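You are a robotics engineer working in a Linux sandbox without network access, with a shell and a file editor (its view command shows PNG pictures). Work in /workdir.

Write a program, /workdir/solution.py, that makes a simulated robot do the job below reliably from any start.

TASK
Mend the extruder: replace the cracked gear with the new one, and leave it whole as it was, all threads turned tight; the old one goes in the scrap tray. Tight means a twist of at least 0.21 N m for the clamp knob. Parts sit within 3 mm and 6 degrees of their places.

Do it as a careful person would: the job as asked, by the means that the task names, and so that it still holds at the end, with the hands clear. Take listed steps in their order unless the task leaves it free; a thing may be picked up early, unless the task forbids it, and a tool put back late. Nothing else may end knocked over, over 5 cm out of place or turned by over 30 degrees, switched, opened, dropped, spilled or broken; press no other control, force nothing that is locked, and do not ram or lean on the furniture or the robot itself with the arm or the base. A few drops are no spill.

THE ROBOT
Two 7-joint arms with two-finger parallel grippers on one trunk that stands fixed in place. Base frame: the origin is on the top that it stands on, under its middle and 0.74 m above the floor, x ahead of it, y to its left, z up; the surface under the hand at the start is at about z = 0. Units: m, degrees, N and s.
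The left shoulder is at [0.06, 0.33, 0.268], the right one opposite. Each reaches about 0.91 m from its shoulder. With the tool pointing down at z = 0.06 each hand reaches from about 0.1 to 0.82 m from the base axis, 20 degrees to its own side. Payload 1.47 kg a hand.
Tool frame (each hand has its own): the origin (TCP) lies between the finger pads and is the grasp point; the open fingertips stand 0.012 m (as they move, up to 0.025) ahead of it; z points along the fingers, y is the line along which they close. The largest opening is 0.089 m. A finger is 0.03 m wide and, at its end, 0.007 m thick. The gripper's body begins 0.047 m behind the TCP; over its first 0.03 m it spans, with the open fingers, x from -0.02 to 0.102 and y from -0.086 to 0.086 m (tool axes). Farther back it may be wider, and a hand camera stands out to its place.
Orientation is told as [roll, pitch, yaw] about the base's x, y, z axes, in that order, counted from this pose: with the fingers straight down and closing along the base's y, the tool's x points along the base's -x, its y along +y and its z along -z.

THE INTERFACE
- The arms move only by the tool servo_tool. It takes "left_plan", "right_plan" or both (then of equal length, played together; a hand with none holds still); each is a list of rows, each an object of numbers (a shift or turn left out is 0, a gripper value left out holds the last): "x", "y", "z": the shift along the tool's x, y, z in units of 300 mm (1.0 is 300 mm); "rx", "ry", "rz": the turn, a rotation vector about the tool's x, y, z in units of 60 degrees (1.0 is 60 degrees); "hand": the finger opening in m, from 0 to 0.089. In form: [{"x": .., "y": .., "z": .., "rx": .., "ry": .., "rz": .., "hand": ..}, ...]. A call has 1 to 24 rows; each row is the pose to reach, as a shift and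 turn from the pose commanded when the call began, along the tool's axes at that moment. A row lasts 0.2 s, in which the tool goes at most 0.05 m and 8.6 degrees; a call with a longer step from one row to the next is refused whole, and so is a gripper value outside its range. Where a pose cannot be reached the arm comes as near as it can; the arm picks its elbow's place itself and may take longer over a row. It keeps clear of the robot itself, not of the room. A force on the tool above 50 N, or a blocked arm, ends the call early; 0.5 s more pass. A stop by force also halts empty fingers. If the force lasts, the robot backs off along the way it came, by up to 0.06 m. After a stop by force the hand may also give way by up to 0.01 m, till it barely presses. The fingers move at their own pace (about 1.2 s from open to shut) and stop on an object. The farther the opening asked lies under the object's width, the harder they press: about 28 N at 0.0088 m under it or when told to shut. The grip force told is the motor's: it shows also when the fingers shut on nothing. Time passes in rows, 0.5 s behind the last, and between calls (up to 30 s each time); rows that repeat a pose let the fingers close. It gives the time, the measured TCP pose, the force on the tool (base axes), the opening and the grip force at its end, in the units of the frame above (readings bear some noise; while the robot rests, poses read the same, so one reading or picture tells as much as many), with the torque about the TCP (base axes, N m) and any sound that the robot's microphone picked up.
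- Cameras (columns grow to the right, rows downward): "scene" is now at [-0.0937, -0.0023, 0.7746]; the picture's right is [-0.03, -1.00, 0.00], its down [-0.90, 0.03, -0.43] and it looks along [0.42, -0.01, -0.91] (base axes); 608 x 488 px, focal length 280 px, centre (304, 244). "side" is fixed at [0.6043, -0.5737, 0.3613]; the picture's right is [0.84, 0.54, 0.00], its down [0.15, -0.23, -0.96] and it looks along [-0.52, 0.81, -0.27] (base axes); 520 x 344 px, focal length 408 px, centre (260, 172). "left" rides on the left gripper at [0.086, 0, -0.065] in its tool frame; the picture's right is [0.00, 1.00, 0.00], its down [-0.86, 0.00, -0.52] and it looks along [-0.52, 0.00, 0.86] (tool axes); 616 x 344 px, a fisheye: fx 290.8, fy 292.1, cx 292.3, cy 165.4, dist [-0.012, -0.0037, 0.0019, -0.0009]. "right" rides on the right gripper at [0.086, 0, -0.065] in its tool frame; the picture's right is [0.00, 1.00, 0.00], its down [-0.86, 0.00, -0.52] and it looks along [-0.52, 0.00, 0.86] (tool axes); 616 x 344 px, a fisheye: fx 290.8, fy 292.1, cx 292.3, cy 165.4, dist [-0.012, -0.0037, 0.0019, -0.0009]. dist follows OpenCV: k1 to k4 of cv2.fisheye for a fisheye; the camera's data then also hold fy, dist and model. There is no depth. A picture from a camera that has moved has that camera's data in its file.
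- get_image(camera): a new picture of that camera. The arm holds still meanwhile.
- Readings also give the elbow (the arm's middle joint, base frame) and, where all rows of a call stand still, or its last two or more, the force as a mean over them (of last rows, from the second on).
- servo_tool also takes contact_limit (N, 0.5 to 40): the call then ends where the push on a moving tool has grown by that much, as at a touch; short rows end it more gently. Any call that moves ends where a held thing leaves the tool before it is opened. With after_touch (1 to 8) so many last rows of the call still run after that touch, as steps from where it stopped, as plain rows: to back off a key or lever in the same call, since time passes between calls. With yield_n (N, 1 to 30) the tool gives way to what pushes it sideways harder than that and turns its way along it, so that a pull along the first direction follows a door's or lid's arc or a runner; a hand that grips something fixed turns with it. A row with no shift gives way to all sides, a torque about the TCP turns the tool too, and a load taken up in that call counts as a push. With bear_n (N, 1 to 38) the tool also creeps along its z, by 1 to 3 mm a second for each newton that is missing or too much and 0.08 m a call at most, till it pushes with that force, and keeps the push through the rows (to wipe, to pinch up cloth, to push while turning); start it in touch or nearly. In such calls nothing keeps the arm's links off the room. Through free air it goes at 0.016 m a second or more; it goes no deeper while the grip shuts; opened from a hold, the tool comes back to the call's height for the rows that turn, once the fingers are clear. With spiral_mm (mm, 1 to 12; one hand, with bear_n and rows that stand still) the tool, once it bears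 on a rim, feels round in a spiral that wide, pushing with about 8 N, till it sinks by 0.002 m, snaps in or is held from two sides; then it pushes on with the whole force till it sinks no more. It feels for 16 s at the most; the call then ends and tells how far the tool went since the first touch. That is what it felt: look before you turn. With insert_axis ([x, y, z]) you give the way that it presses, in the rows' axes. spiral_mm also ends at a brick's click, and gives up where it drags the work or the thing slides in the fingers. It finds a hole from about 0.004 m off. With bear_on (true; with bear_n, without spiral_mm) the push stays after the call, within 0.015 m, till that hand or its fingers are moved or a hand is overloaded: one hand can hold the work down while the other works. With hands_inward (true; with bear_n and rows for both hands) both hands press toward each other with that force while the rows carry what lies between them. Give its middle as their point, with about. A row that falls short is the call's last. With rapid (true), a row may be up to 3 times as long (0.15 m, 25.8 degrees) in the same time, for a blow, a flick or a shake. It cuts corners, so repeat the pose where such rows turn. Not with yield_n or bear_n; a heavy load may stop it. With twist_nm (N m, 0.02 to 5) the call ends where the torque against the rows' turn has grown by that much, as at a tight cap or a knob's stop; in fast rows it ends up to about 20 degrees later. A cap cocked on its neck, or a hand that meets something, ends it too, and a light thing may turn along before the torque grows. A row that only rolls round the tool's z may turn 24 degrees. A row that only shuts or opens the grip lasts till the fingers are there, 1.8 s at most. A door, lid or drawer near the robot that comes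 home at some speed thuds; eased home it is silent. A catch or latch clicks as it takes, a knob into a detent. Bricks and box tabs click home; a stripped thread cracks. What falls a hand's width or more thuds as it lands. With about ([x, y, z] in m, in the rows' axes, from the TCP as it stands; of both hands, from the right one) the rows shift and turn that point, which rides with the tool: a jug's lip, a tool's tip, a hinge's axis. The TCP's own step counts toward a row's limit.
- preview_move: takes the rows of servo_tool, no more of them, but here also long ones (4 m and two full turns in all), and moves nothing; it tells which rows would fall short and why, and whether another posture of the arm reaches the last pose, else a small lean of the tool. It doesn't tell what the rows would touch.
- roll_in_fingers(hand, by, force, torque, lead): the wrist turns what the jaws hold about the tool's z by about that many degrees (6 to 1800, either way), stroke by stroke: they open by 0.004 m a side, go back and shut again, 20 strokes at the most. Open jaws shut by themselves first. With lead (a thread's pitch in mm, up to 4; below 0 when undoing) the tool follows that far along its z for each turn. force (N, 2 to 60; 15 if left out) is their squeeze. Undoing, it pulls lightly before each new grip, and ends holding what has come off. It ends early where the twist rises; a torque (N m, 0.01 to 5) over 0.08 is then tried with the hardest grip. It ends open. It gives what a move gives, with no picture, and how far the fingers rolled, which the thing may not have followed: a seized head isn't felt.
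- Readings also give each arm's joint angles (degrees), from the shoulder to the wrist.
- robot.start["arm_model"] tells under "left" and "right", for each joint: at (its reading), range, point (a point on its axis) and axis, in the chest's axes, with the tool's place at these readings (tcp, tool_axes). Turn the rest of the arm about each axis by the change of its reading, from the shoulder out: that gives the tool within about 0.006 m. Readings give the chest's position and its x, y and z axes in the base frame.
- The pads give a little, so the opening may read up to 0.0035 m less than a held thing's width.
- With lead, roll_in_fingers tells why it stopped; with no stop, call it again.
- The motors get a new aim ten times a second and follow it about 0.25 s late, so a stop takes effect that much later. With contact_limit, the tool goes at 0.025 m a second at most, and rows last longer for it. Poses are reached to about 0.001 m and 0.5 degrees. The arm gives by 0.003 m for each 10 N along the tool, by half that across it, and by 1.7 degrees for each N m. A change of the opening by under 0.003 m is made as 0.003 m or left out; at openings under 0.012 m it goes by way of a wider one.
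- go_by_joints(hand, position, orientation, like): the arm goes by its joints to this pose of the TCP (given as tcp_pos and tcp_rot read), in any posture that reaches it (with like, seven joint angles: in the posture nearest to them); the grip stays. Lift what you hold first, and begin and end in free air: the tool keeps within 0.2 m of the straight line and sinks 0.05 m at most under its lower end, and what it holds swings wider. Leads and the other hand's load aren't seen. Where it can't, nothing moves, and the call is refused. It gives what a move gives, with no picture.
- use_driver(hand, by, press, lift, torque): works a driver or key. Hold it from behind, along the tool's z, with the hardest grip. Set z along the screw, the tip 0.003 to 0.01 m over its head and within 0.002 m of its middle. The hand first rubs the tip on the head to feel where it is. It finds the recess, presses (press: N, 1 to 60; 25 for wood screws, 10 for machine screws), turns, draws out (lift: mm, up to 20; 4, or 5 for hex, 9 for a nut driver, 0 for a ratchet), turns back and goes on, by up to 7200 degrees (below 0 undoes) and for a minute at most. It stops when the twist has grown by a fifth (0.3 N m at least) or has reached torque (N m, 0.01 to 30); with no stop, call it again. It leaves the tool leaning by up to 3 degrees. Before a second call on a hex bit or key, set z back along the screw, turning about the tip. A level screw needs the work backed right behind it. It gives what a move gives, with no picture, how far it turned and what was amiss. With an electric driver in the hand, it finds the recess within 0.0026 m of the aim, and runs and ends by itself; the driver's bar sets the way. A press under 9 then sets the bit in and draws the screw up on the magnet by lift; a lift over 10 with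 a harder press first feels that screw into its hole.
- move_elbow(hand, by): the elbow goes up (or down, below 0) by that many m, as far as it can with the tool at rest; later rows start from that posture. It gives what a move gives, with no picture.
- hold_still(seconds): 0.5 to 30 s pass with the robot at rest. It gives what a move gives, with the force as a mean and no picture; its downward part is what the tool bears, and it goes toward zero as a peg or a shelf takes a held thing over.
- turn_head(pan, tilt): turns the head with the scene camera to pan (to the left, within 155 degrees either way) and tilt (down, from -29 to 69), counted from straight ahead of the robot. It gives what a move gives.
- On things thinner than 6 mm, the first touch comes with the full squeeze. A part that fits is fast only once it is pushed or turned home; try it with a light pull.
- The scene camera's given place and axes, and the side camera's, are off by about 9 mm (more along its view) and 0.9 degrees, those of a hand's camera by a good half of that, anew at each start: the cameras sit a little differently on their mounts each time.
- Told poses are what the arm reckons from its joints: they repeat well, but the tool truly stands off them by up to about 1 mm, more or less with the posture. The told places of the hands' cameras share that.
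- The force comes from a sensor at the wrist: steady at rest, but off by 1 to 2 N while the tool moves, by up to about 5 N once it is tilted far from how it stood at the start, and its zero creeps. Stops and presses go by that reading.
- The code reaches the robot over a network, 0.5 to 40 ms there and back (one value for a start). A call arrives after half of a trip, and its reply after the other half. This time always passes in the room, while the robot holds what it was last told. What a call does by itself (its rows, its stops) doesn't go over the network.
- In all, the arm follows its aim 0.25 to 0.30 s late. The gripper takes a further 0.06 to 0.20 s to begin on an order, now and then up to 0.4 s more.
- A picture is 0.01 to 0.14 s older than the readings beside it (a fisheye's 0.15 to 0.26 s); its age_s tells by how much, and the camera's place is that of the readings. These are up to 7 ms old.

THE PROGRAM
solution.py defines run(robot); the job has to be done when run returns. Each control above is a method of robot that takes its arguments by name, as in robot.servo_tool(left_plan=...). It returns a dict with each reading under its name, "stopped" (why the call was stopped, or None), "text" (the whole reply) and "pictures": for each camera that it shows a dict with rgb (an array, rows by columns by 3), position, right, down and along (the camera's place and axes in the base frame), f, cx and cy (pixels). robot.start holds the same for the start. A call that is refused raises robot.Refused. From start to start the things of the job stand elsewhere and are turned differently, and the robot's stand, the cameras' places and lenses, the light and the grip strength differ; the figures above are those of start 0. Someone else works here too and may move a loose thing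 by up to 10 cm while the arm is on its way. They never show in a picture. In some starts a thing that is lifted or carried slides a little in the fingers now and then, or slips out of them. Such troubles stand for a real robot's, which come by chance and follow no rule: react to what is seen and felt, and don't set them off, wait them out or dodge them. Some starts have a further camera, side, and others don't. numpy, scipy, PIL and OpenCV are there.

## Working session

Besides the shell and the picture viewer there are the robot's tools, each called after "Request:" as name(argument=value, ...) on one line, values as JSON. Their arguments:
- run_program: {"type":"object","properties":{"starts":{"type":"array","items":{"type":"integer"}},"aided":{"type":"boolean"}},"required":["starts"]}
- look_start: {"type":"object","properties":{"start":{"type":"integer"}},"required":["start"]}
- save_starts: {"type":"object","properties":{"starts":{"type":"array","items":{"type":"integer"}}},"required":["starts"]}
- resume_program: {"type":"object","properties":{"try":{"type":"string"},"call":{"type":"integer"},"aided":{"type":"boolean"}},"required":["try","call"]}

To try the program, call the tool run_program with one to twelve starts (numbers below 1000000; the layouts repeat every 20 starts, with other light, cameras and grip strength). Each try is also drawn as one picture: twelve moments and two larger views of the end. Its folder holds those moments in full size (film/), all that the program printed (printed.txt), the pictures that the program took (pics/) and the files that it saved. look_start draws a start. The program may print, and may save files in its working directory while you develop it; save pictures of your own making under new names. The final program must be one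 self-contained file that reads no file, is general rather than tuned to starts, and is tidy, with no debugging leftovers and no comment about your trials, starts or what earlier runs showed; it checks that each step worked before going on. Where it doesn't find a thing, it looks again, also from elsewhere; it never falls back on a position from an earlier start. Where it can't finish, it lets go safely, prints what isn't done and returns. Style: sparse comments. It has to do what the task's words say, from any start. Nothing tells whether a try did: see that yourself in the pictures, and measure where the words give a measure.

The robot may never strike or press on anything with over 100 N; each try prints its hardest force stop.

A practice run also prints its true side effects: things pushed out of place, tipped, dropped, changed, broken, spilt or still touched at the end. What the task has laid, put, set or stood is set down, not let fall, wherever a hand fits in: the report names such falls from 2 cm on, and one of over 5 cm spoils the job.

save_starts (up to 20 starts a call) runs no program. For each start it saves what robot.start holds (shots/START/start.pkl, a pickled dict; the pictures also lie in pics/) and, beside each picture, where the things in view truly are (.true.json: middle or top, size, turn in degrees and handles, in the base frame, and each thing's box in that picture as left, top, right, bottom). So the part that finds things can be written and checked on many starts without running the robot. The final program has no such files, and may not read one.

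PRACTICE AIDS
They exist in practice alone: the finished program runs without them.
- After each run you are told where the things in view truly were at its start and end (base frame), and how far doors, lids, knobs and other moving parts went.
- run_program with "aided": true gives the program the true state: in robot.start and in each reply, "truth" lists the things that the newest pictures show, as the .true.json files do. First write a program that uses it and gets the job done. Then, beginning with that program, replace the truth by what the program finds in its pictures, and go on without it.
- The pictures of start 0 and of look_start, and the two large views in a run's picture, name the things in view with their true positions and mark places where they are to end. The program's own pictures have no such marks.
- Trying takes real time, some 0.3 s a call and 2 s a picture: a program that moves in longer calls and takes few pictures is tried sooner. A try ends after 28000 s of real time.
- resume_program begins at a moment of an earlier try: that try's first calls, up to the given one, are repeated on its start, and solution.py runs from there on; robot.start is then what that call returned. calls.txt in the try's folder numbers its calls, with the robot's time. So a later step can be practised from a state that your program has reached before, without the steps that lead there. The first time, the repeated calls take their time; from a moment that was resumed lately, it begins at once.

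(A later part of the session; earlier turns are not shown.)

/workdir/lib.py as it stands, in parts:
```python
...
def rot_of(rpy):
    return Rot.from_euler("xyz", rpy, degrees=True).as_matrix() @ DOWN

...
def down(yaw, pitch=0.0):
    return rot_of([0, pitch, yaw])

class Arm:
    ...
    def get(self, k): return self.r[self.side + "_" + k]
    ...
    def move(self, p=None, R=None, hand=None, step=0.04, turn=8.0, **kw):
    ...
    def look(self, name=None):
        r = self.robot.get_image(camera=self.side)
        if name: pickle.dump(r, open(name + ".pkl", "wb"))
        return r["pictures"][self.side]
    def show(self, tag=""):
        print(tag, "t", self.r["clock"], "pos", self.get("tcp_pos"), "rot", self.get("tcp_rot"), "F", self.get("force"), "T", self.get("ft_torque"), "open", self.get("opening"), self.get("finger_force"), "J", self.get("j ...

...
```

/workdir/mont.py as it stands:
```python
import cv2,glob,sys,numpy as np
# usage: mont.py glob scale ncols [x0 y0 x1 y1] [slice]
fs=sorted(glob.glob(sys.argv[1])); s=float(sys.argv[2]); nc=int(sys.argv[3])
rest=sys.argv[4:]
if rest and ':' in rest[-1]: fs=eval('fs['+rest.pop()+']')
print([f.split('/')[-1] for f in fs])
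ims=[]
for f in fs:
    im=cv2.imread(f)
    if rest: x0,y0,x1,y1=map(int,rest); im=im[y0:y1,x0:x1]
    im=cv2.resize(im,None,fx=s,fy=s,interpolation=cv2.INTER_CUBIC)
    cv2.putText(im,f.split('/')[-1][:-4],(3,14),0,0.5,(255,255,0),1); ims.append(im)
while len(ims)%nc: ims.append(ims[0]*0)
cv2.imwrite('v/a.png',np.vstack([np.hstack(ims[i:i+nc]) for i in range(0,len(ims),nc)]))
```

```bash
cd /workdir; head -32 runs/006_start0/printed.txt | cut -c1-130
```

```text
first 2.2 [ 0.   0.  -0.1] [-0.1 -0.1 -0. ] [70.5, -6.9, -11.4, 136.3, -1.9, 50.6, -119.6]
zero 3.0 [-0.2 -0.1  0.1] [ 0.  -0.1  0. ] [70.5, -7.1, -11.4, 136.5, -1.9, 50.4, -119.6]
zero 3.7 [-0.2 -0.1  0.1] [ 0.  -0.1  0. ] [70.5, -7.1, -11.4, 136.5, -1.9, 50.5, -119.6]
zero 4.5 [-0.2 -0.1  0.1] [ 0.  -0.1  0. ] [70.5, -7.1, -11.4, 136.5, -1.9, 50.5, -119.6]
zero5 6.0 [-0.1 -0.1  0.1] [ 0.  -0.1  0. ] [70.5, -7.1, -11.4, 136.5, -1.9, 50.5, -119.6]
hold 7.6 [-0.2 -0.1  0.1] [ 0.  -0.1  0. ] [70.5, -7.1, -11.4, 136.5, -1.9, 50.5, -119.6]
x0.2 8.3 [-0.4 -0.1  0.1] [ 0.  -0.1  0. ] [70.5, -7.1, -11.4, 136.5, -1.9, 50.5, -119.6]
x0.2 9.1 [-0.6 -0.1  0.1] [ 0.  -0.1  0. ] [70.5, -7.1, -11.4, 136.5, -1.9, 50.5, -119.6]
x0.2 9.8 [ 0.3 -0.3  0.2] [-0.  -0.  -0.1] [70.4, -7.0, -11.4, 136.4, -1.8, 50.5, -119.7]
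x0.2 10.6 [-0.2 -0.2  0.1] [ 0. -0.  0.] [70.4, -7.0, -11.4, 136.4, -1.8, 50.4, -119.7]
x0.2 11.4 [-0.4 -0.2  0.1] [ 0.  -0.1  0. ] [70.4, -7.0, -11.4, 136.4, -1.8, 50.4, -119.7]
x-0.2 12.1 [-0.2 -0.2  0.1] [ 0.  -0.1  0. ] [70.4, -7.0, -11.4, 136.4, -1.8, 50.4, -119.7]
x-0.2 12.9 [ 0.  -0.2  0.1] [ 0.  -0.1  0. ] [70.4, -7.0, -11.4, 136.4, -1.8, 50.4, -119.7]
x-0.2 13.7 [ 0.2 -0.2  0.1] [ 0.  -0.1  0. ] [70.4, -7.0, -11.4, 136.4, -1.8, 50.4, -119.7]
x-0.2 14.4 [ 0.4 -0.2  0.1] [ 0.  -0.1  0. ] [70.4, -7.0, -11.4, 136.4, -1.8, 50.4, -119.7]
x-0.2 15.2 [-0.4  0.1  0.2] [ 0.  -0.1  0. ] [70.5, -7.1, -11.3, 136.5, -1.9, 50.4, -119.6]
y1 15.9 [-0.7  0.   0.1] [ 0. -0.  0.] [70.5, -6.9, -11.3, 136.3, -1.8, 50.4, -119.5]
y1 16.7 [-0.5 -0.1  0. ] [ 0. -0.  0.] [70.5, -6.8, -11.2, 136.2, -1.7, 50.4, -119.5]
y1 17.5 [-0.4  0.2  0.1] [ 0.  -0.1  0. ] [70.5, -6.6, -11.2, 136.0, -1.7, 50.4, -119.5]
y-1 18.2 [-0.4  0.1 -0.2] [ 0.  -0.1  0. ] [70.5, -6.7, -11.2, 136.2, -1.7, 50.4, -119.5]
y-1 19.0 [-0.6  0.   0. ] [ 0.  -0.1  0. ] [70.4, -6.9, -11.2, 136.4, -1.8, 50.4, -119.5]
y-1 19.8 [ 0.6  0.1 -0.2] [ 0. -0.  0.] [70.3, -7.0, -11.3, 136.4, -1.8, 50.4, -119.7]
z-10 21.5 [-0.4 -0.1  0.2] [ 0. -0.  0.] [70.3, -6.1, -11.2, 137.3, -1.6, 48.6, -119.8]
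z-10 23.3 [-0.5 -0.1  0.2] [ 0. -0.  0.] [70.2, -5.1, -11.2, 138.1, -1.4, 46.9, -120.0]
z-10 25.1 [-0.1  0.2  0.3] [ 0.  -0.1  0. ] [70.1, -3.9, -11.1, 138.7, -1.1, 45.0, -120.2]
z10 26.8 [ 0.2 -0.3 -0.1] [ 0.  -0.1  0. ] [70.0, -5.0, -11.0, 138.1, -1.4, 46.8, -120.0]
z10 28.6 [-0.1  0.   0.4] [ 0.  -0.1  0. ] [69.9, -6.1, -10.8, 137.3, -1.6, 48.6, -119.9]
z10 30.3 [ 0.  -0.4  0. ] [ 0.  -0.1  0. ] [69.7, -7.1, -10.7, 136.5, -1.8, 50.4, -119.7]
zc-30 33.9 [ 0.3  0.1 -0.3] [ 0. -0.  0.] [69.5, -3.8, -10.6, 138.7, -1.0, 45.0, -120.3]
zc30 37.5 [ 0.1 -0.2  0.3] [ 0.  -0.1  0. ] [69.1, -7.0, -10.1, 136.5, -1.6, 50.4, -119.8]
zc-30 41.0 [0.3 0.2 0.1] [ 0. -0.  0.] [68.9, -3.8, -9.9, 138.6, -1.0, 45.1, -120.3]
zc30 44.6 [-0.1 -0.1 -0.2] [ 0.  -0.1  0. ] [68.6, -7.0, -9.5, 136.5, -1.6, 50.4, -119.8]
```

```bash
cd /workdir; cat > t.py <<'EOF'

def run(robot):
    for pan, tilt in ((0, 15), (60, 30), (-60, 30), (120, 40), (-120, 40), (0, 69)):
        robot.turn_head(pan=pan, tilt=tilt)
        robot.get_image(camera="scene")
    a = Arm(robot, "left")
    a.move([0.25, 0.2, 0.2], down(120))
    a.move([0.25, 0.2, 0.2], down(120, -40), turn=6)
    a.move([0.25, 0.2, 0.2], rot_of([0, 0, 200]) @ Rot.from_euler("y", -25, degrees=True).as_matrix()); a.show(); a.look()
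EOF
cat lib.py t.py > solution.py
```

```text
(no output)
```

Request:
run_program(starts=[7,12], aided=true)

```text
start 7: the program ran to its end; ended at 23 s after 16 calls; force stops 0; side effects: none; picture: runs/007_start7/film.png
truly, at the start (base frame, m): new gear middle [0.439, 0.0, 0.012], turned -104.0 degrees; gear guard middle [0.32, -0.111, 0.088], turned -90.0 degrees; clamp knob middle [0.32, -0.132, 0.099], turned -90.0 degrees; cracked gear middle [0.32, -0.132, 0.072], turned -82.0 degrees; scrap top [0.33, 0.08, 0.004], turned -90.0 degrees; scrap tray middle [0.33, 0.08, 0.014], turned -90.0 degrees; wireless module middle [0.375, -0.46, 0.007], turned -84.0 degrees; stepper driver middle [0.31, -0.465, 0.012], turned 90.0 degrees; stepper driver middle [0.25, -0.465, 0.012], turned 0.0 degrees; stepper driver middle [0.37, -0.525, 0.012], turned -78.0 degrees; stepper driver middle [0.31, -0.525, 0.012], turned -98.0 degrees; stepper driver middle [0.25, -0.525, 0.012], turned -90.0 degrees
truly, at the end (base frame, m): new gear middle [0.439, 0.0, 0.012], turned -104.0 degrees; gear guard middle [0.32, -0.111, 0.088], turned -90.0 degrees; clamp knob middle [0.32, -0.132, 0.099], turned -90.0 degrees; cracked gear middle [0.32, -0.132, 0.072], turned -82.0 degrees; scrap top [0.33, 0.08, 0.004], turned -90.0 degrees; scrap tray middle [0.33, 0.08, 0.014], turned -90.0 degrees; wireless module middle [0.375, -0.46, 0.007], turned -84.0 degrees; stepper driver middle [0.31, -0.465, 0.012], turned 90.0 degrees; stepper driver middle [0.25, -0.465, 0.012], turned 0.0 degrees; stepper driver middle [0.37, -0.525, 0.012], turned -78.0 degrees; stepper driver middle [0.31, -0.525, 0.012], turned -98.0 degrees; stepper driver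 middle [0.25, -0.525, 0.012], turned -90.0 degrees
 t 23.4 pos [0.25, 0.1999, 0.1996] rot [0.2, -24.9, -160.0] F [-0.7, -1.0, -0.7] T [0.12, -0.07, -0.04] open 0.0888 0.0 J [-6.9, -33.7, 22.5, 148.9, 24.5, 86.1, 23.0] stop None

start 12: the program ran to its end; ended at 23 s after 16 calls; force stops 0; side effects: none; picture: runs/007_start12/film.png
truly, at the start (base frame, m): new gear middle [0.383, -0.005, 0.012], turned -58.0 degrees; gear guard middle [0.23, 0.061, 0.088], turned 90.0 degrees; clamp knob middle [0.23, 0.082, 0.099], turned 90.0 degrees; cracked gear middle [0.23, 0.082, 0.072], turned 98.0 degrees; scrap top [0.22, -0.13, 0.004], turned 90.0 degrees; stepper driver middle [0.3, 0.415, 0.012], turned 180.0 degrees; stepper driver middle [0.24, 0.415, 0.012], turned -90.0 degrees; scrap tray middle [0.22, -0.13, 0.014], turned 90.0 degrees; stepper driver middle [0.3, 0.475, 0.012], turned 90.0 degrees; wireless module middle [0.175, 0.41, 0.007], turned 96.0 degrees; stepper driver middle [0.24, 0.475, 0.012], turned 82.0 degrees; stepper driver middle [0.18, 0.475, 0.012], turned 102.0 degrees
truly, at the end (base frame, m): new gear middle [0.383, -0.005, 0.012], turned -58.0 degrees; gear guard middle [0.23, 0.061, 0.088], turned 90.0 degrees; clamp knob middle [0.23, 0.082, 0.099], turned 90.0 degrees; cracked gear middle [0.23, 0.082, 0.072], turned 98.0 degrees; scrap top [0.22, -0.13, 0.004], turned 90.0 degrees; stepper driver middle [0.24, 0.415, 0.012], turned -90.0 degrees; stepper driver middle [0.3, 0.415, 0.012], turned 180.0 degrees; wireless module middle [0.175, 0.41, 0.007], turned 96.0 degrees; stepper driver middle [0.24, 0.475, 0.012], turned 82.0 degrees; stepper driver middle [0.3, 0.475, 0.012], turned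 90.0 degrees; stepper driver middle [0.18, 0.475, 0.012], turned 102.0 degrees; scrap tray middle [0.22, -0.13, 0.014], turned 90.0 degrees
 t 22.7 pos [0.2497, 0.2002, 0.2] rot [0.0, -25.0, -159.9] F [0.0, -0.3, -0.4] T [0.0, 0.04, -0.02] open 0.0889 0.0 J [-5.7, -33.3, 21.4, 148.8, 24.0, 86.0, 23.7] stop None
```

```bash
cd /workdir; ls runs; python3 mont.py 'runs/00[78]_start*/pics/*scene.png' 0.8 4
```

```text
002_start0
003_start0
004_start0
005_start0
006_start0
007_start12
007_start7
['000_scene.png', '002_scene.png', '004_scene.png', '006_scene.png', '008_scene.png', '010_scene.png', '012_scene.png', '000_scene.png', '002_scene.png', '004_scene.png', '006_scene.png', '008_scene.png', '010_scene.png', '012_scene.png']
```

View /workdir/v/a.png

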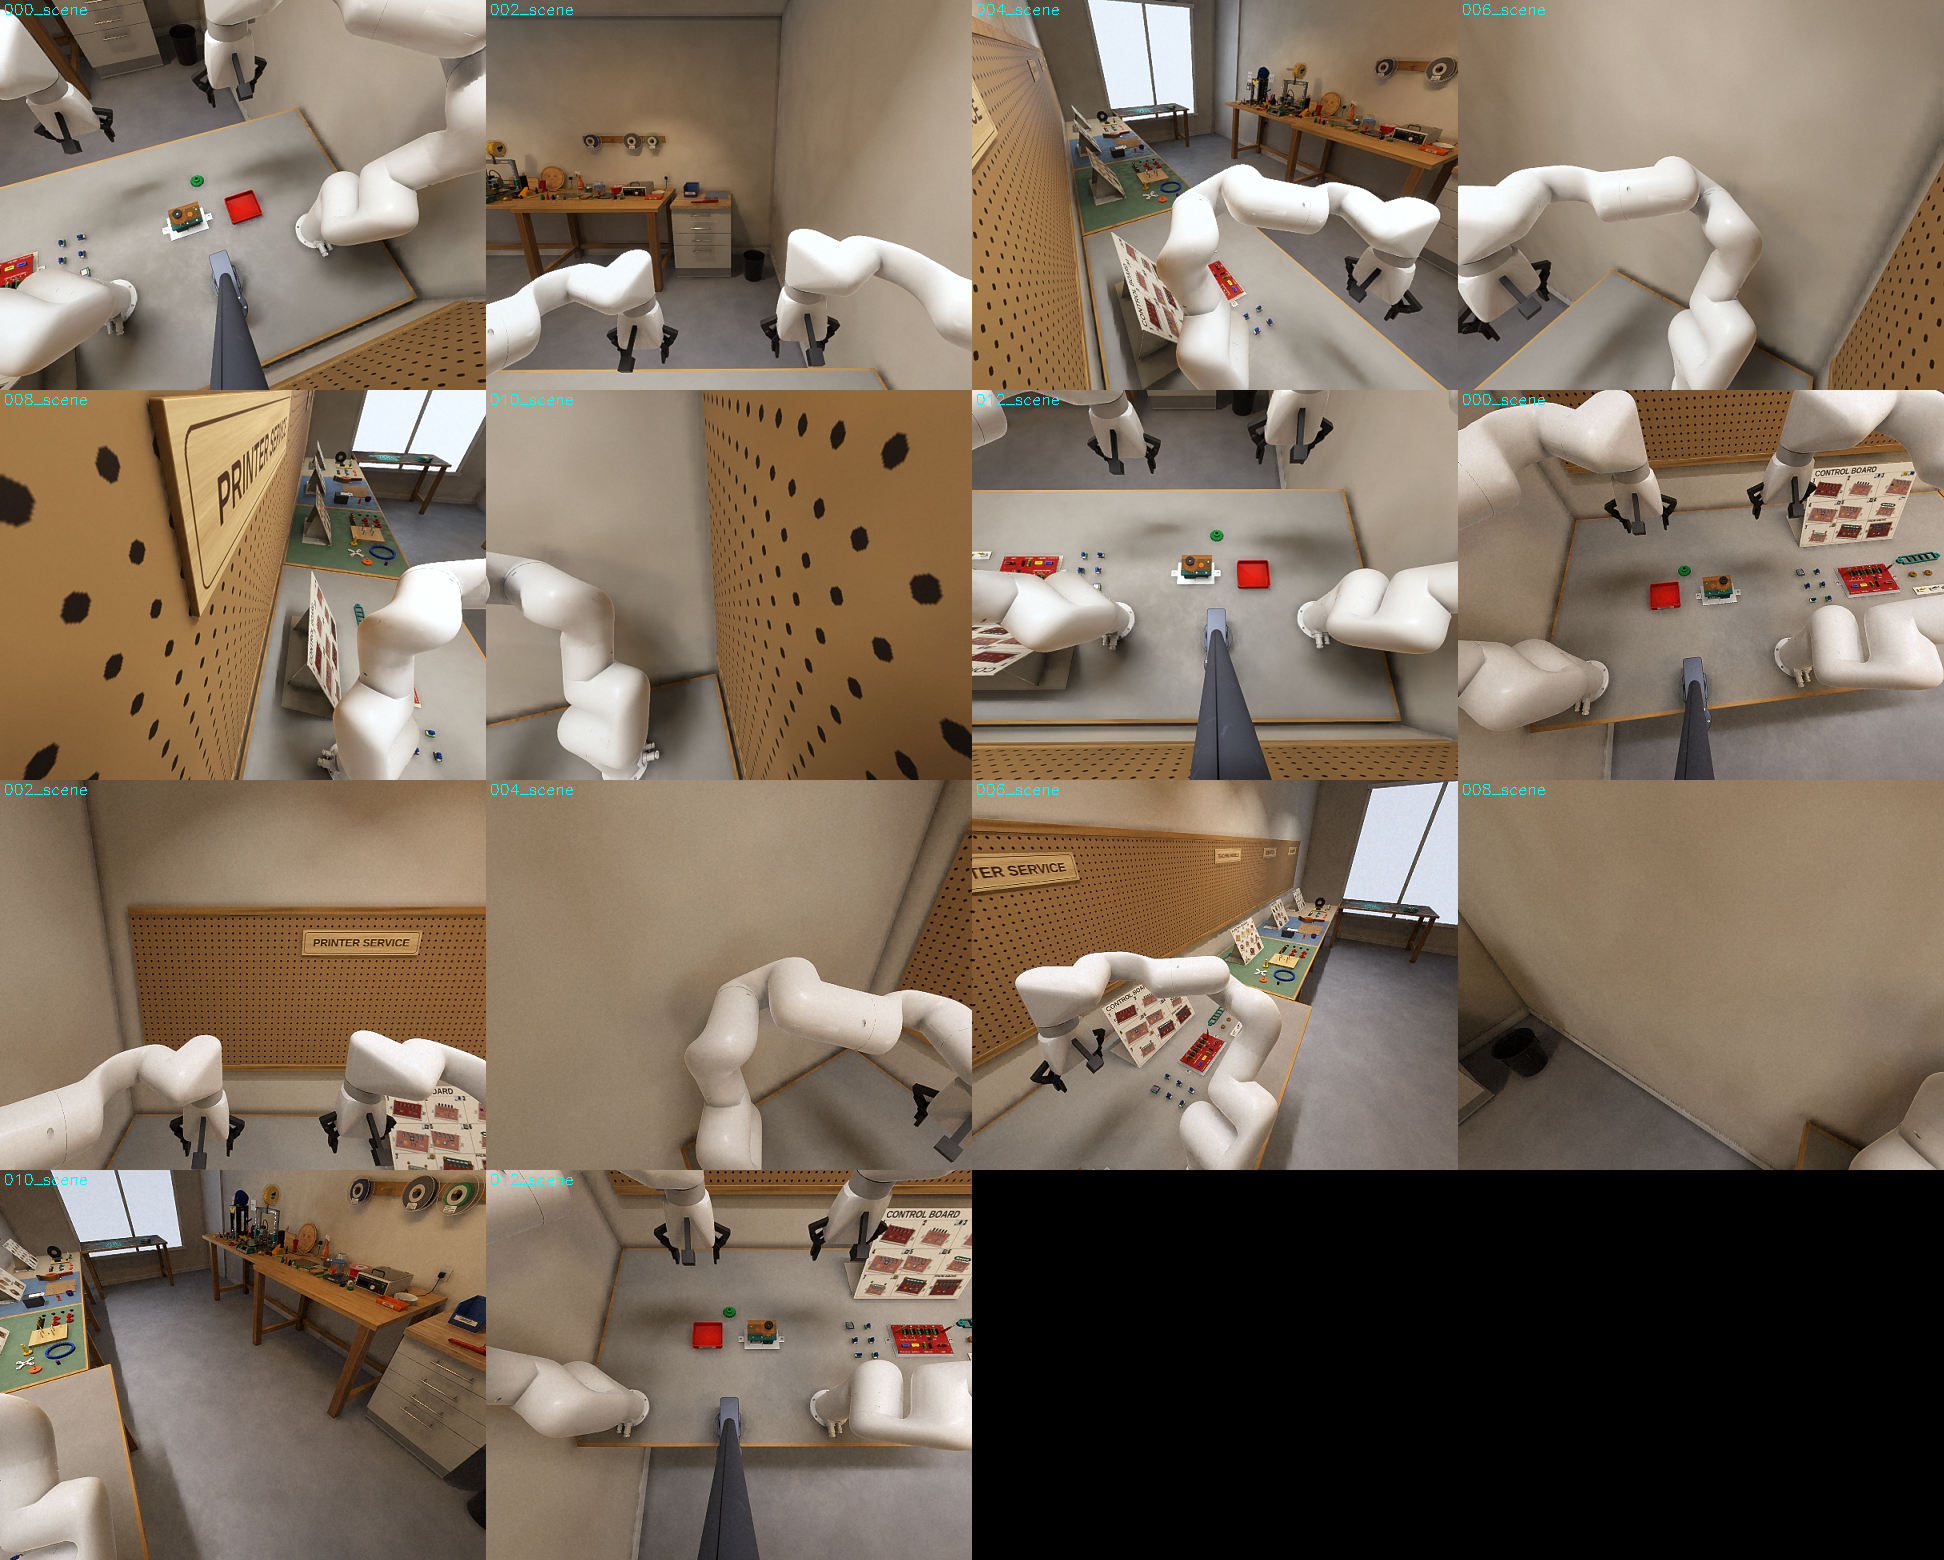

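```bash
cd /workdir; cat > dev.py <<'EOF'
import numpy as np, cv2, json
def load(path):
    c = json.load(open(path.replace('.png', '.json')))
    c = {k: (np.array(v) if isinstance(v, list) else v) for k, v in c.items()}
    c['rgb'] = cv2.imread(path)[:, :, ::-1].copy()
    return c
def project(c, P):
    d = np.asarray(P, float) - c['position']
    x, y, z = d @ c['right'], d @ c['down'], d @ c['along']
    if c.get('model') == 'fisheye':
        r = np.hypot(x, y) + 1e-12; t = np.arctan2(r, z); k = c['dist']
        s = t * (1 + k[0]*t**2 + k[1]*t**4 + k[2]*t**6 + k[3]*t**8) / r
        return np.stack([c['f']*x*s + c['cx'], c['fy']*y*s + c['cy']], -1)
    return np.stack([c['f']*x/z + c['cx'], c['f']*y/z + c['cy']], -1)
def topview(c, z, xr, yr, res):
    xs = np.arange(xr[1], xr[0], -res); ys = np.arange(yr[1], yr[0], -res)
    X, Y = np.meshgrid(xs, ys, indexing='ij')
    uv = project(c, np.stack([X, Y, np.full_like(X, z)], -1)).astype(np.float32)
    return cv2.remap(c['rgb'], uv[..., 0], uv[..., 1], cv2.INTER_CUBIC)
EOF
python3 -c "
from dev import *
out=[]
for s in (7,12):
    c=load(f'runs/007_start{s}/pics/012_scene.png')
    im=topview(c,0,(-0.35,0.85),(-0.75,0.75),0.0016)[:,:,::-1].copy()
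    for x in np.arange(-0.3,0.81,0.1):
        r=int((0.85-x)/0.0016); cv2.line(im,(0,r),(2000,r),(255,255,0),1); cv2.putText(im,'%.1f'%x,(0,r-2),0,0.4,(255,255,255))
    for y in np.arange(-0.7,0.71,0.1):
        r=int((0.75-y)/0.0016); cv2.line(im,(r,0),(r,2000),(255,255,0),1); cv2.putText(im,'%.1f'%y,(r+2,10),0,0.4,(255,255,255))
    out.append(im)
cv2.imwrite('v/a.png',np.hstack(out))
"
```

```text
(no output)
```

View /workdir/v/a.png

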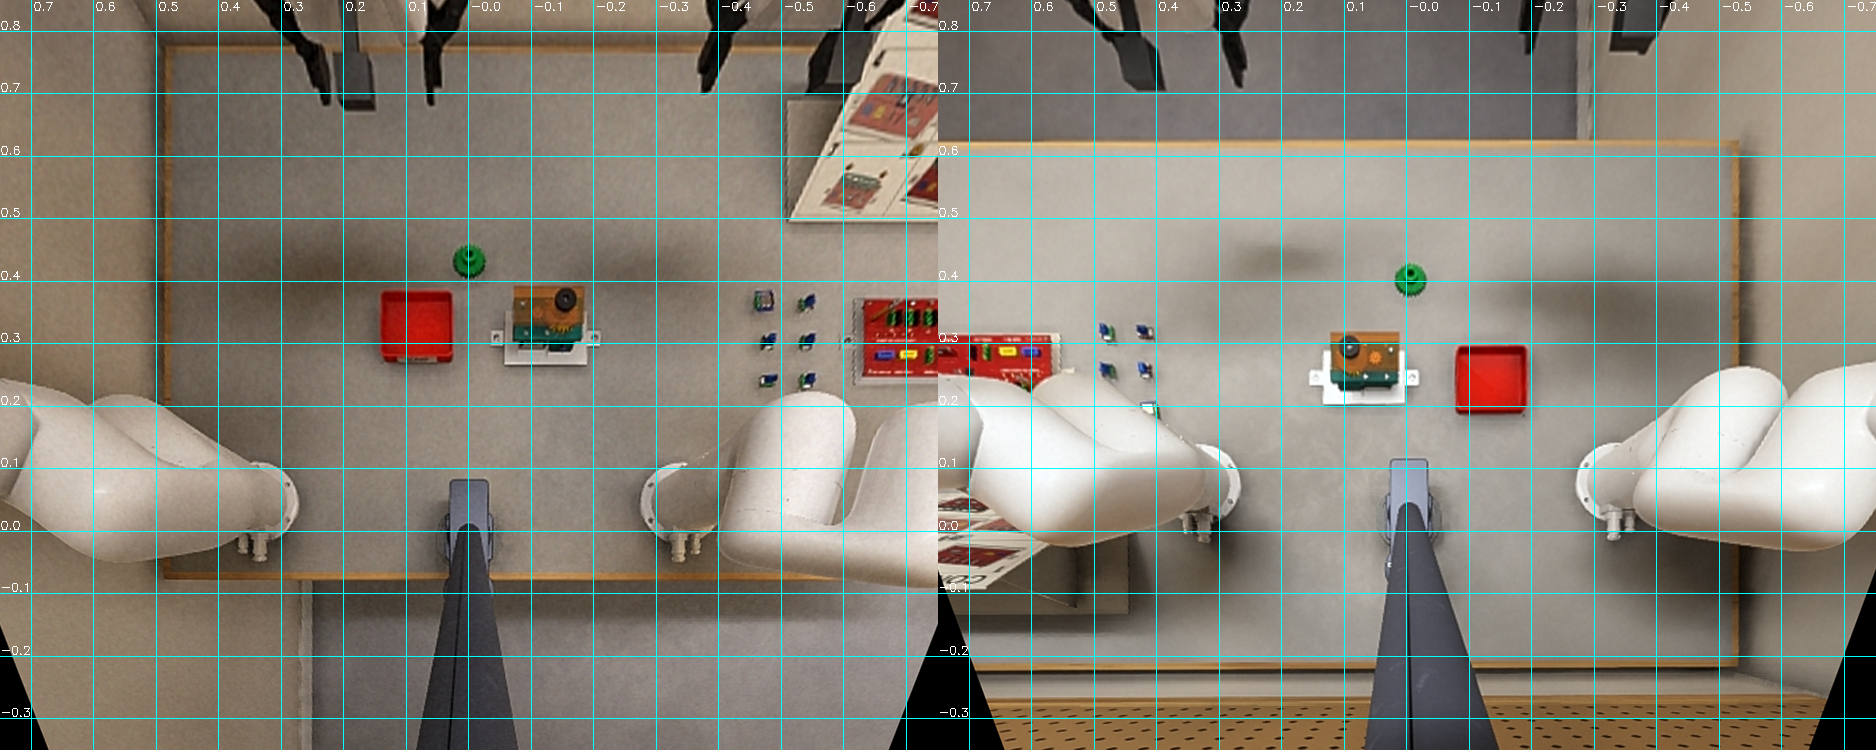

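```bash
cd /workdir; cat > lib.py <<'EOF'
import numpy as np, cv2, pickle
from scipy.spatial.transform import Rotation as Rot
DOWN = np.diag([-1.0, 1.0, -1.0])
UP = np.array([0, 0, 1.0])
SHOULDER = {"left": np.array([0.06, 0.33]), "right": np.array([0.06, -0.33])}

def rot_of(rpy):
    return Rot.from_euler("xyz", rpy, degrees=True).as_matrix() @ DOWN

def down(yaw, tilt=0.0):
    return rot_of([0, tilt, yaw])

def wrap(a, period=360.0):
    return (a + period / 2) % period - period / 2

class Link:
    def __init__(self, robot):
        self.robot, self.r = robot, robot.start
    def __call__(self, name, **kw):
        self.r = getattr(self.robot, name)(**kw)
        return self.r

class Arm:
    def __init__(self, link, side):
        self.link, self.side = link, side
        self.sign = 1 if side == "left" else -1
        self.yaw = self.mid_yaw(self.pos) + self.sign * (self.get("joint angles")[6])
        self.sync()
    def get(self, k): return self.link.r[self.side + "_" + k]
    @property
    def r(self): return self.link.r
    @property
    def pos(self): return np.array(self.get("tcp_pos"))
    @property
    def rot(self): return rot_of(self.get("tcp_rot"))
    def sync(self):
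        self.p, self.R = self.pos, self.rot
        _, self.tilt, yaw = self.get("tcp_rot")
        self.yaw += wrap(yaw - self.yaw)
    def mid_yaw(self, p):
        d = p[:2] - SHOULDER[self.side]
        return np.degrees(np.arctan2(d[1], d[0])) + 180 * self.sign
    def unwrap(self, yaw, p):
        m = self.mid_yaw(np.array(p)); return m + wrap(yaw - m)
    def row(self, p, R, hand=None):
        a = self.R.T @ (p - self.p) / 0.3; b = Rot.from_matrix(self.R.T @ R).as_rotvec(degrees=True) / 60
        row = dict(zip(("x", "y", "z", "rx", "ry", "rz"), map(float, (*a, *b))))
        if hand is not None: row["hand"] = float(hand)
        return row
    def play(self, poses, hand=None, **kw):
        rows = [self.row(p, down(y, t), hand) for p, y, t in poses]
        r = self.link("servo_tool", **{self.side + "_plan": rows}, **kw)
        self.p, self.yaw, self.tilt = poses[-1]; self.R = down(self.yaw, self.tilt)
        short = any("out of reach" in k for k in r)
        if r["stopped"] or short or "bear_n" in kw or "yield_n" in kw:
            if short: print("SHORT", self.side, self.p, self.yaw, self.pos)
            self.sync()
            return not (r["stopped"] or short)
        if abs(self.get("force")[2]) < 2.5:
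            self.p = self.p + 0.3 * (self.pos - self.p)
            self.R = self.R @ Rot.from_rotvec(0.3 * Rot.from_matrix(self.R.T @ self.rot).as_rotvec()).as_matrix()
        return True
    def move(self, p=None, yaw=None, tilt=0.0, hand=None, step=0.04, turn=7.5, **kw):
        p0, y0, t0 = self.p, self.yaw, self.tilt
        p = p0 if p is None else np.array(p, float); yaw = y0 if yaw is None else yaw
        n = int(max(1, np.ceil(max(np.linalg.norm(p - p0) / step, np.hypot(yaw - y0, tilt - t0) / turn))))
        poses = [(p0 + (p - p0) * f, y0 + (yaw - y0) * f, t0 + (tilt - t0) * f) for f in np.arange(1, n + 1) / n]
        for i in range(0, n, 22):
            if not self.play(poses[i:i + 22], hand, **kw): return False
        return True
    def travel(self, p, yaw, tilt=0.0, hand=None, z=0.16):
        p = np.array(p, float)
        if self.p[2] < z - 0.005: self.move([*self.p[:2], z], tilt=self.tilt)
        ok = self.move([*p[:2], max(z, p[2])], self.unwrap(yaw, p), tilt, hand)
        if ok and p[2] < z: ok = self.move(p, tilt=tilt)
        return ok
    def park(self):
        self.move([*self.p[:2], max(self.p[2], 0.3)])
        p = np.array([0.42, 0.33 * self.sign, 0.56])
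        self.move(p, self.unwrap(90 * self.sign, p))
    def grip(self, w):
        return self.link("servo_tool", **{self.side + "_plan": [{"hand": float(w)}]})
    def look(self):
        return self.link("get_image", camera=self.side)["pictures"][self.side]
    def show(self, tag=""):
        print(tag, "t", self.r["clock"], "pos", self.get("tcp_pos"), "rot", self.get("tcp_rot"), "F", self.get("force"), "T", self.get("ft_torque"), "open", self.get("opening"), self.get("finger_force"), "E", self.get("elbow"), "stop", (self.r["stopped"] or "")[:60])

def truth(link, *names, camera="side", say=True):
    t = link("get_image", camera=camera)["truth"]
    for o in t:
        if say and any(n in o["name"] for n in names): print("   TRUE", o["name"], o.get("centre"), o.get("yaw"), o.get("tilt"), o.get("foot_top_z"))
    return {o["name"]: o for o in t}

def brief(r):
    print("   ", [l for l in r["text"].splitlines() if not l.startswith(("left", "right", "chest", "head"))])
EOF
cat > t.py <<'EOF'

def set_down(a, z, opening):
    a.move([*a.p[:2], z + 0.012])
    a.move([*a.p[:2], z - 0.006], step=0.002, contact_limit=3); a.show("down")
    a.grip(opening)

def run(robot):
    link = Link(robot)
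    T = {o["name"]: o for o in robot.start["truth"]}
    k = np.array(T["clamp knob"]["centre"]); g = np.array(T["new gear"]["centre"]); tr = np.array(T["scrap tray"]["centre"])
    gd = np.array(T["gear guard"]["centre"])
    a, b = Arm(link, "left"), Arm(link, "right")
    print(a.yaw, b.yaw)
    b.park(); b.show("park")
    a.travel([k[0], k[1], 0.16], 90, hand=0.045); a.look()
    a.move([k[0], k[1], 0.1195], step=0.01); a.show("at knob")
    for i in range(3):
        link("roll_in_fingers", hand="left", by=-1800, force=20, lead=-1.25, torque=0.8); brief(a.r); a.show(); a.sync()
        if a.get("opening") < 0.033: break
    a.look()
    ks = np.array([k[0] + 0.11, k[1] - 0.1, 0.16])
    a.travel(ks, 90); set_down(a, 0.028, 0.045)
    a.travel([gd[0], gd[1], 0.16], 90, hand=0.07); a.look()
    a.move([gd[0], gd[1], 0.104], step=0.01); a.grip(0.043); a.show("guard"); a.look()
    a.move(a.p + [0, 0, 0.03], step=0.003, contact_limit=15); a.show("lift")
    gs = np.array([k[0] + 0.12, k[1] + 0.02, 0.16])
    a.travel(gs, 90); a.look(); set_down(a, 0.023, 0.07)
    a.travel([k[0], k[1], 0.16], 90, hand=0.04); a.look()
    a.move([k[0], k[1], 0.097], step=0.01); a.grip(0.013); a.show("gear"); a.look()
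    a.move(a.p + [0, 0, 0.045], step=0.003, contact_limit=30); a.show("lift")
    a.travel([tr[0], tr[1], 0.16], 90); a.look(); set_down(a, 0.041, 0.04)
    a.travel([g[0], g[1], 0.16], 90, hand=0.04); a.show("over gear"); a.look()
    a.move([g[0], g[1], 0.07]); a.look()
    a.move([g[0], g[1], 0.037], step=0.01); a.grip(0.013); a.show("new gear"); a.look()
    a.travel([k[0], k[1], 0.15], 90); a.look()
    truth(link, "gear", "knob")
EOF
cat lib.py t.py > solution.py
```

```text
(no output)
```

Request:
run_program(starts=[0], aided=true)

```text
start 0: the program ran to its end; ended at 220 s after 49 calls; force stops 2, the hardest at 86 N; side effects: none; picture: runs/008_start0/film.png
truly, at the start (base frame, m): new gear middle [0.21, -0.185, 0.012], turned 141.0 degrees; gear guard middle [0.27, 0.039, 0.088], turned -90.0 degrees; clamp knob middle [0.27, 0.018, 0.099], turned -90.0 degrees; cracked gear middle [0.27, 0.018, 0.072], turned -82.0 degrees; scrap top [0.28, 0.23, 0.004], turned -90.0 degrees; scrap tray middle [0.28, 0.23, 0.014], turned -90.0 degrees; wireless module middle [0.325, -0.31, 0.007], turned -84.0 degrees; stepper driver middle [0.26, -0.315, 0.012], turned 90.0 degrees; stepper driver middle [0.32, -0.375, 0.012], turned -78.0 degrees; stepper driver middle [0.2, -0.315, 0.012], turned 0.0 degrees; stepper driver middle [0.26, -0.375, 0.012], turned -98.0 degrees
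truly, at the end (base frame, m): 
t has come off its thread and is still held
SHORT left [ 0.38  -0.082  0.16 ] 90.0 [ 0.2919 -0.0014  0.1596]
down t 190.6 pos [0.2939, -0.0038, 0.1155] rot [0.1, 0.5, -14.9] F [0.1, 0.0, 0.8] T [0.02, 0.02, 0.0] open 0.03 28.1 E [-0.1, 0.1362, 0.4279] stop stopped in row 3 (left hand): the force on the tool changed 
SHORT left [0.27  0.039 0.16 ] 90.0 [ 0.2933 -0.0032  0.1596]
guard t 197.4 pos [0.2714, 0.0347, 0.1164] rot [0.7, -0.2, -15.5] F [-4.2, -11.6, 1.3] T [-0.3, 0.17, -0.06] open 0.0406 6.4 E [-0.1329, 0.1579, 0.416] stop stopped in row 1 (left hand): the held thing left the tool; 
lift t 198.8 pos [0.2712, 0.0364, 0.1175] rot [0.9, -0.1, -15.4] F [-0.8, -2.2, 0.5] T [-0.06, 0.05, 0.01] open 0.0437 1.3 E [-0.1328, 0.1591, 0.4172] stop stopped in row 4 (left hand): the force on the tool changed 
SHORT left [0.39  0.038 0.16 ] 90.0 [0.2756 0.037  0.1594]
down t 202.7 pos [0.2842, 0.0372, 0.1223] rot [0.2, -0.7, -11.0] F [-0.4, -0.3, 3.4] T [-0.02, 0.07, 0.01] open 0.0441 0.0 E [-0.1251, 0.153, 0.42] stop stopped in row 2 (left hand): the force on the tool changed 
SHORT left [0.27  0.018 0.16 ] 90.0 [0.284  0.038  0.1587]
SHORT left [0.27  0.018 0.097] -10.900000000000006 [0.2831 0.037  0.1556]
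gear t 208.3 pos [0.2832, 0.036, 0.1556] rot [0.1, -0.8, -10.4] F [0.3, 0.0, -0.2] T [0.01, 0.04, 0.02] open 0.0129 0.0 E [-0.131, 0.1491, 0.4071] stop 
lift t 212.1 pos [0.2835, 0.0371, 0.2005] rot [-0.1, 0.1, -10.3] F [0.3, 0.1, -0.2] T [-0.03, 0.05, 0.01] open 0.0129 0.0 E [-0.126, 0.144, 0.408] stop 
SHORT left [0.28 0.23 0.16] 90.0 [0.2831 0.0378 0.2002]
SHORT left [0.2831 0.0378 0.053 ] -10.400000000000006 [0.2837 0.0379 0.1761]
SHORT left [0.2837     0.0379     0.13237887] -10.400000000000006 [0.2835 0.0378 0.176 ]
down t 214.6 pos [0.2835, 0.0378, 0.176] rot [-0.1, 0.1, -10.4] F [0.1, -0.1, 0.0] T [0.02, 0.01, 0.01] open 0.0129 0.0 E [-0.128, 0.143, 0.404] stop 
SHORT left [ 0.21  -0.185  0.16 ] 90.0 [0.2835 0.0377 0.1759]
over gear t 216.5 pos [0.2835, 0.0377, 0.1759] rot [-0.1, 0.1, -9.9] F [0.1, 0.0, 0.1] T [0.01, 0.02, 0.01] open 0.0402 0.1 E [-0.1281, 0.143, 0.4029] stop 
SHORT left [ 0.21  -0.185  0.07 ] -9.900000000000006 [0.2835 0.0377 0.1759]
SHORT left [ 0.22575    -0.13727857  0.06676429] -9.900000000000006 [0.2835 0.0378 0.1759]
new gear t 219.2 pos [0.2835, 0.0377, 0.1759] rot [-0.1, 0.1, -9.9] F [0.1, 0.0, 0.1] T [0.01, 0.02, 0.0] open 0.0129 0.1 E [-0.1281, 0.143, 0.4029] stop 
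SHORT left [0.27  0.018 0.16 ] 90.0 [0.2835 0.0378 0.1759]
```

```bash
cd /workdir; d=$(ls -d runs/* | tail -1); cat $d/printed.txt | cut -c1-220 | head -8; tail -1 $d/calls.txt;  python3 mont.py "$d/pics/*left.png" 1.4 4 130 20 470 344 1:
```

```text
0.0 0.0
park t 3.9 pos [0.4199, -0.3309, 0.561] rot [0.0, 0.0, -90.2] F [-0.3, -0.3, 0.9] T [0.01, -0.02, 0.0] open 0.0889 0.0 E [0.0921, -0.3419, 0.5642] stop 
at knob t 8.4 pos [0.2692, 0.0182, 0.119] rot [0.1, -0.1, 89.9] F [-0.3, 0.0, -0.2] T [0.01, -0.04, -0.01] open 0.0449 0.0 E [0.0579, 0.315, 0.5649] stop 
    ['clock: 78.0', 'fingers rolled: -950.0', 'strokes: 6']
 t 78.0 pos [0.2701, 0.0182, 0.1223] rot [-0.4, 0.2, -40.3] F [0.0, 0.0, -0.3] T [0.0, 0.0, 0.01] open 0.0449 0.0 E [-0.0111, 0.2681, 0.551] stop 
    ['clock: 140.4', 'fingers rolled: -720.0', 'strokes: 5']
 t 140.4 pos [0.2704, 0.0178, 0.1253] rot [0.0, -0.1, -40.5] F [0.2, -0.1, -0.2] T [0.01, 0.04, 0.01] open 0.0449 0.0 E [-0.0141, 0.2681, 0.5499] stop 
    ['clock: 186.3', 'fingers rolled: -540.0', 'strokes: 4', 'stopped: it has come off its thread and is still held']
49 220.1 s get_image
['005_left.png', '013_left.png', '021_left.png', '025_left.png', '029_left.png', '035_left.png', '039_left.png', '042_left.png', '047_left.png', '049_left.png', '053_left.png', '055_left.png']
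```

View /workdir/v/a.png

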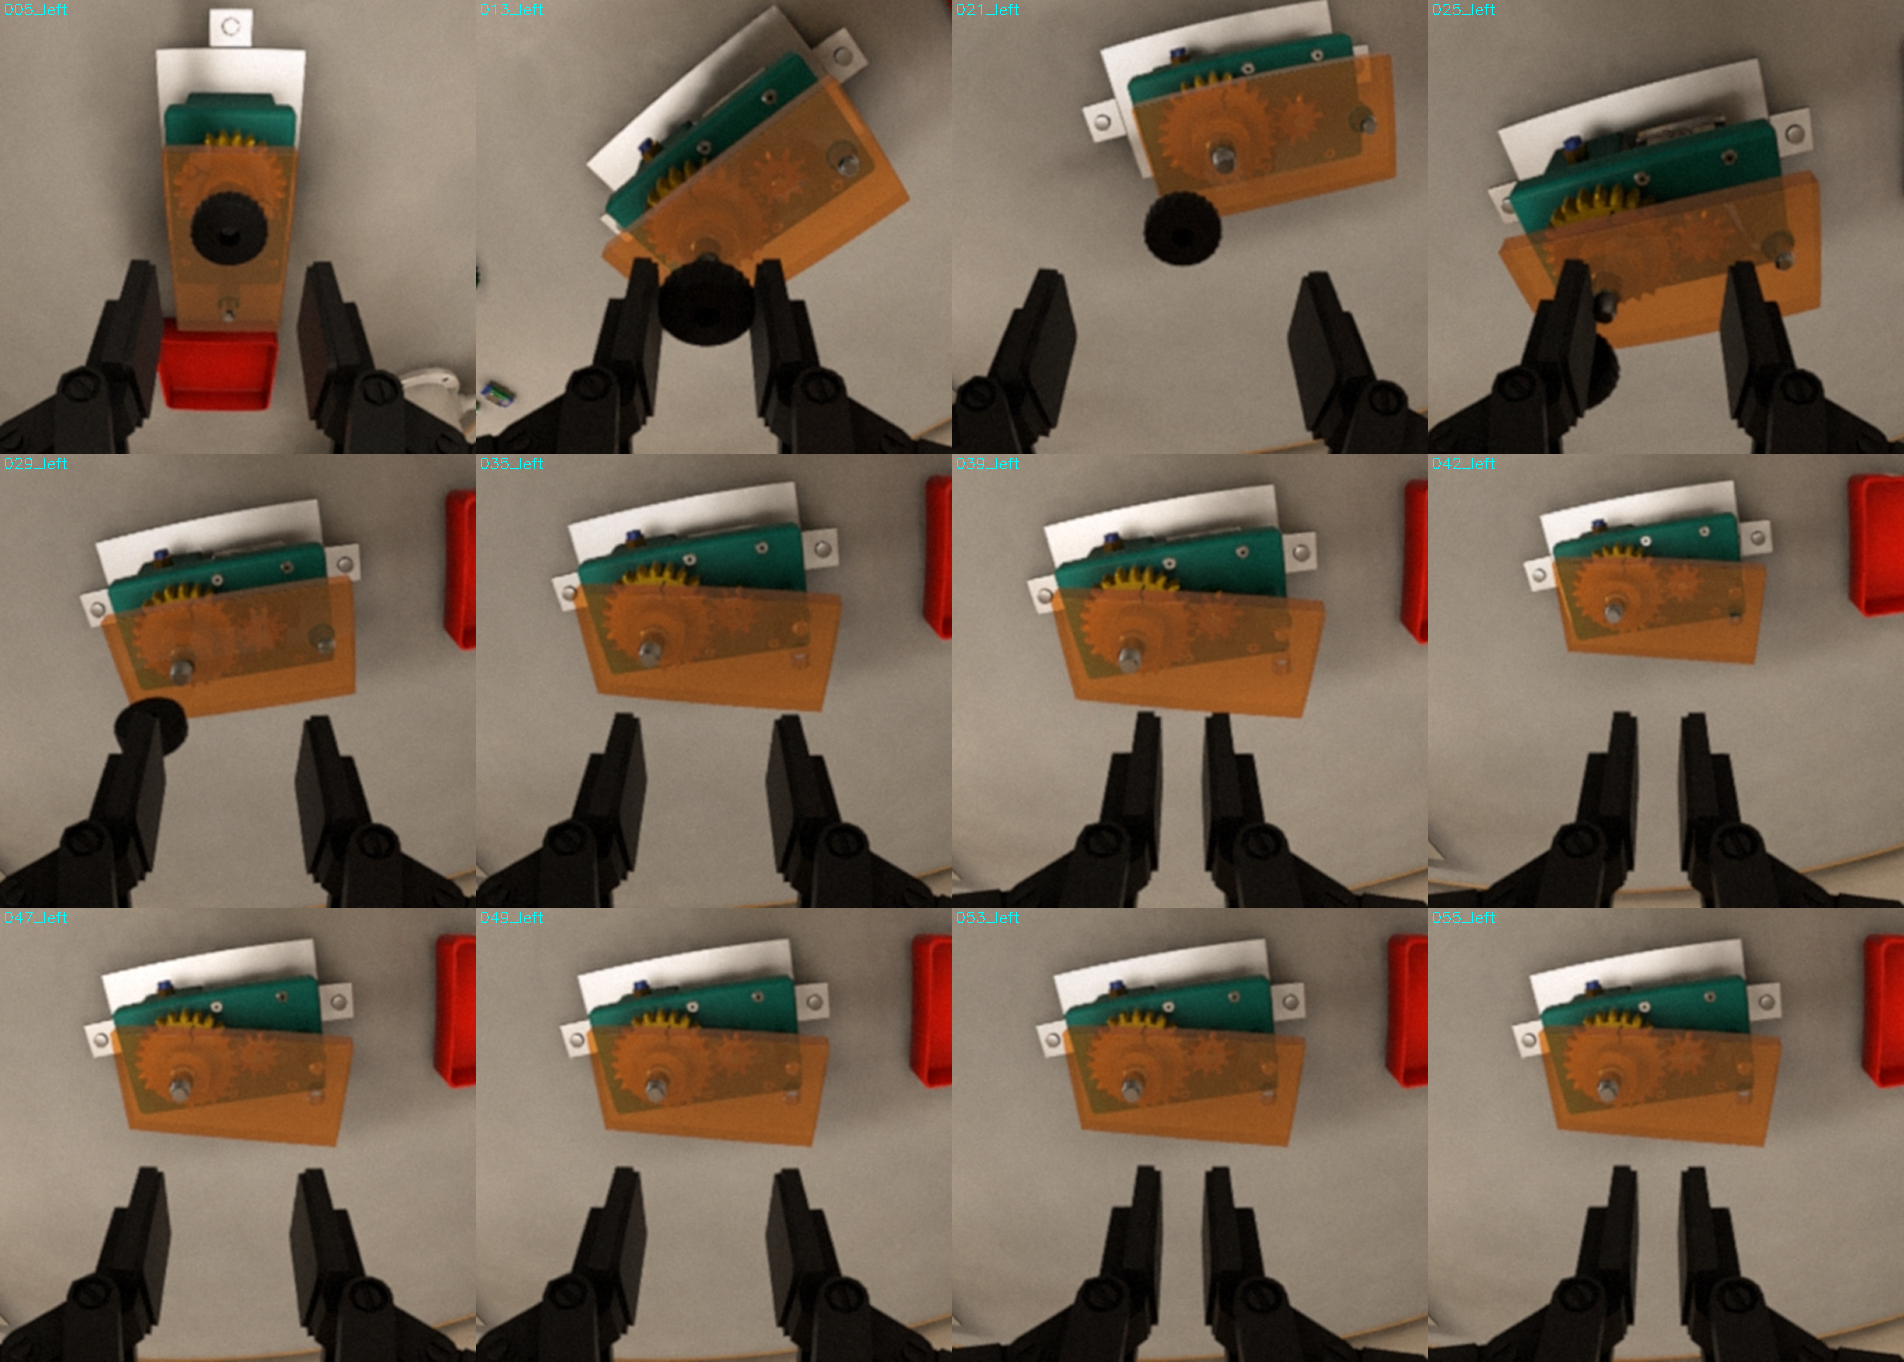

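```bash
cd /workdir; sed -n 8,11p runs/008_start0/printed.txt | cut -c1-250; head -16 runs/008_start0/calls.txt
cat > t.py <<'EOF'

def run(robot):
    print(robot.start["text"])
    link = Link(robot)
    a = Arm(link, "left")
    a.move(a.p + [0, 0, 0.04]); a.show(); print(a.get("joint angles"))
    for by in (0.05, 0.1):
        link("move_elbow", hand="left", by=by); a.show(); print(a.get("joint angles")); brief(a.r)
    r = robot.preview_move(left_plan=[a.row(np.array([0.38, -0.08, 0.16]), down(90))]); print(r["text"], [k for k in r])
    link("go_by_joints", hand="left", position=list(map(float, a.pos)), orientation=[0, 0, 90], like=[55, 0, 0, 135, 0, 50, -30]); a.show(); print(a.get("joint angles")); brief(a.r)
EOF
cat lib.py t.py > solution.py
```

```text
    ['clock: 186.3', 'fingers rolled: -540.0', 'strokes: 4', 'stopped: it has come off its thread and is still held']
 t 186.3 pos [0.2698, 0.0178, 0.1323] rot [0.1, 0.2, -40.8] F [0.3, 0.0, -0.4] T [0.0, 0.05, 0.02] open 0.03 28.1 E [-0.0319, 0.2579, 0.5421] stop it has come off its thread and is still held
SHORT left [ 0.38  -0.082  0.16 ] 90.0 [ 0.2919 -0.0014  0.1596]
down t 190.6 pos [0.2939, -0.0038, 0.1155] rot [0.1, 0.5, -14.9] F [0.1, 0.0, 0.8] T [0.02, 0.02, 0.0] open 0.03 28.1 E [-0.1, 0.1362, 0.4279] stop stopped in row 3 (left hand): the force on the tool changed 
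1 0.8 s servo_tool
2 3.9 s servo_tool
3 6.8 s servo_tool
4 6.8 s get_image
5 8.4 s servo_tool
6 78.0 s roll_in_fingers
7 140.4 s roll_in_fingers
8 186.3 s roll_in_fingers
9 186.3 s get_image
10 187.1 s servo_tool
11 188.4 s servo_tool
12 189.5 s servo_tool
13 190.6 s servo_tool
14 191.7 s servo_tool
15 192.7 s servo_tool
16 194.0 s servo_tool
```

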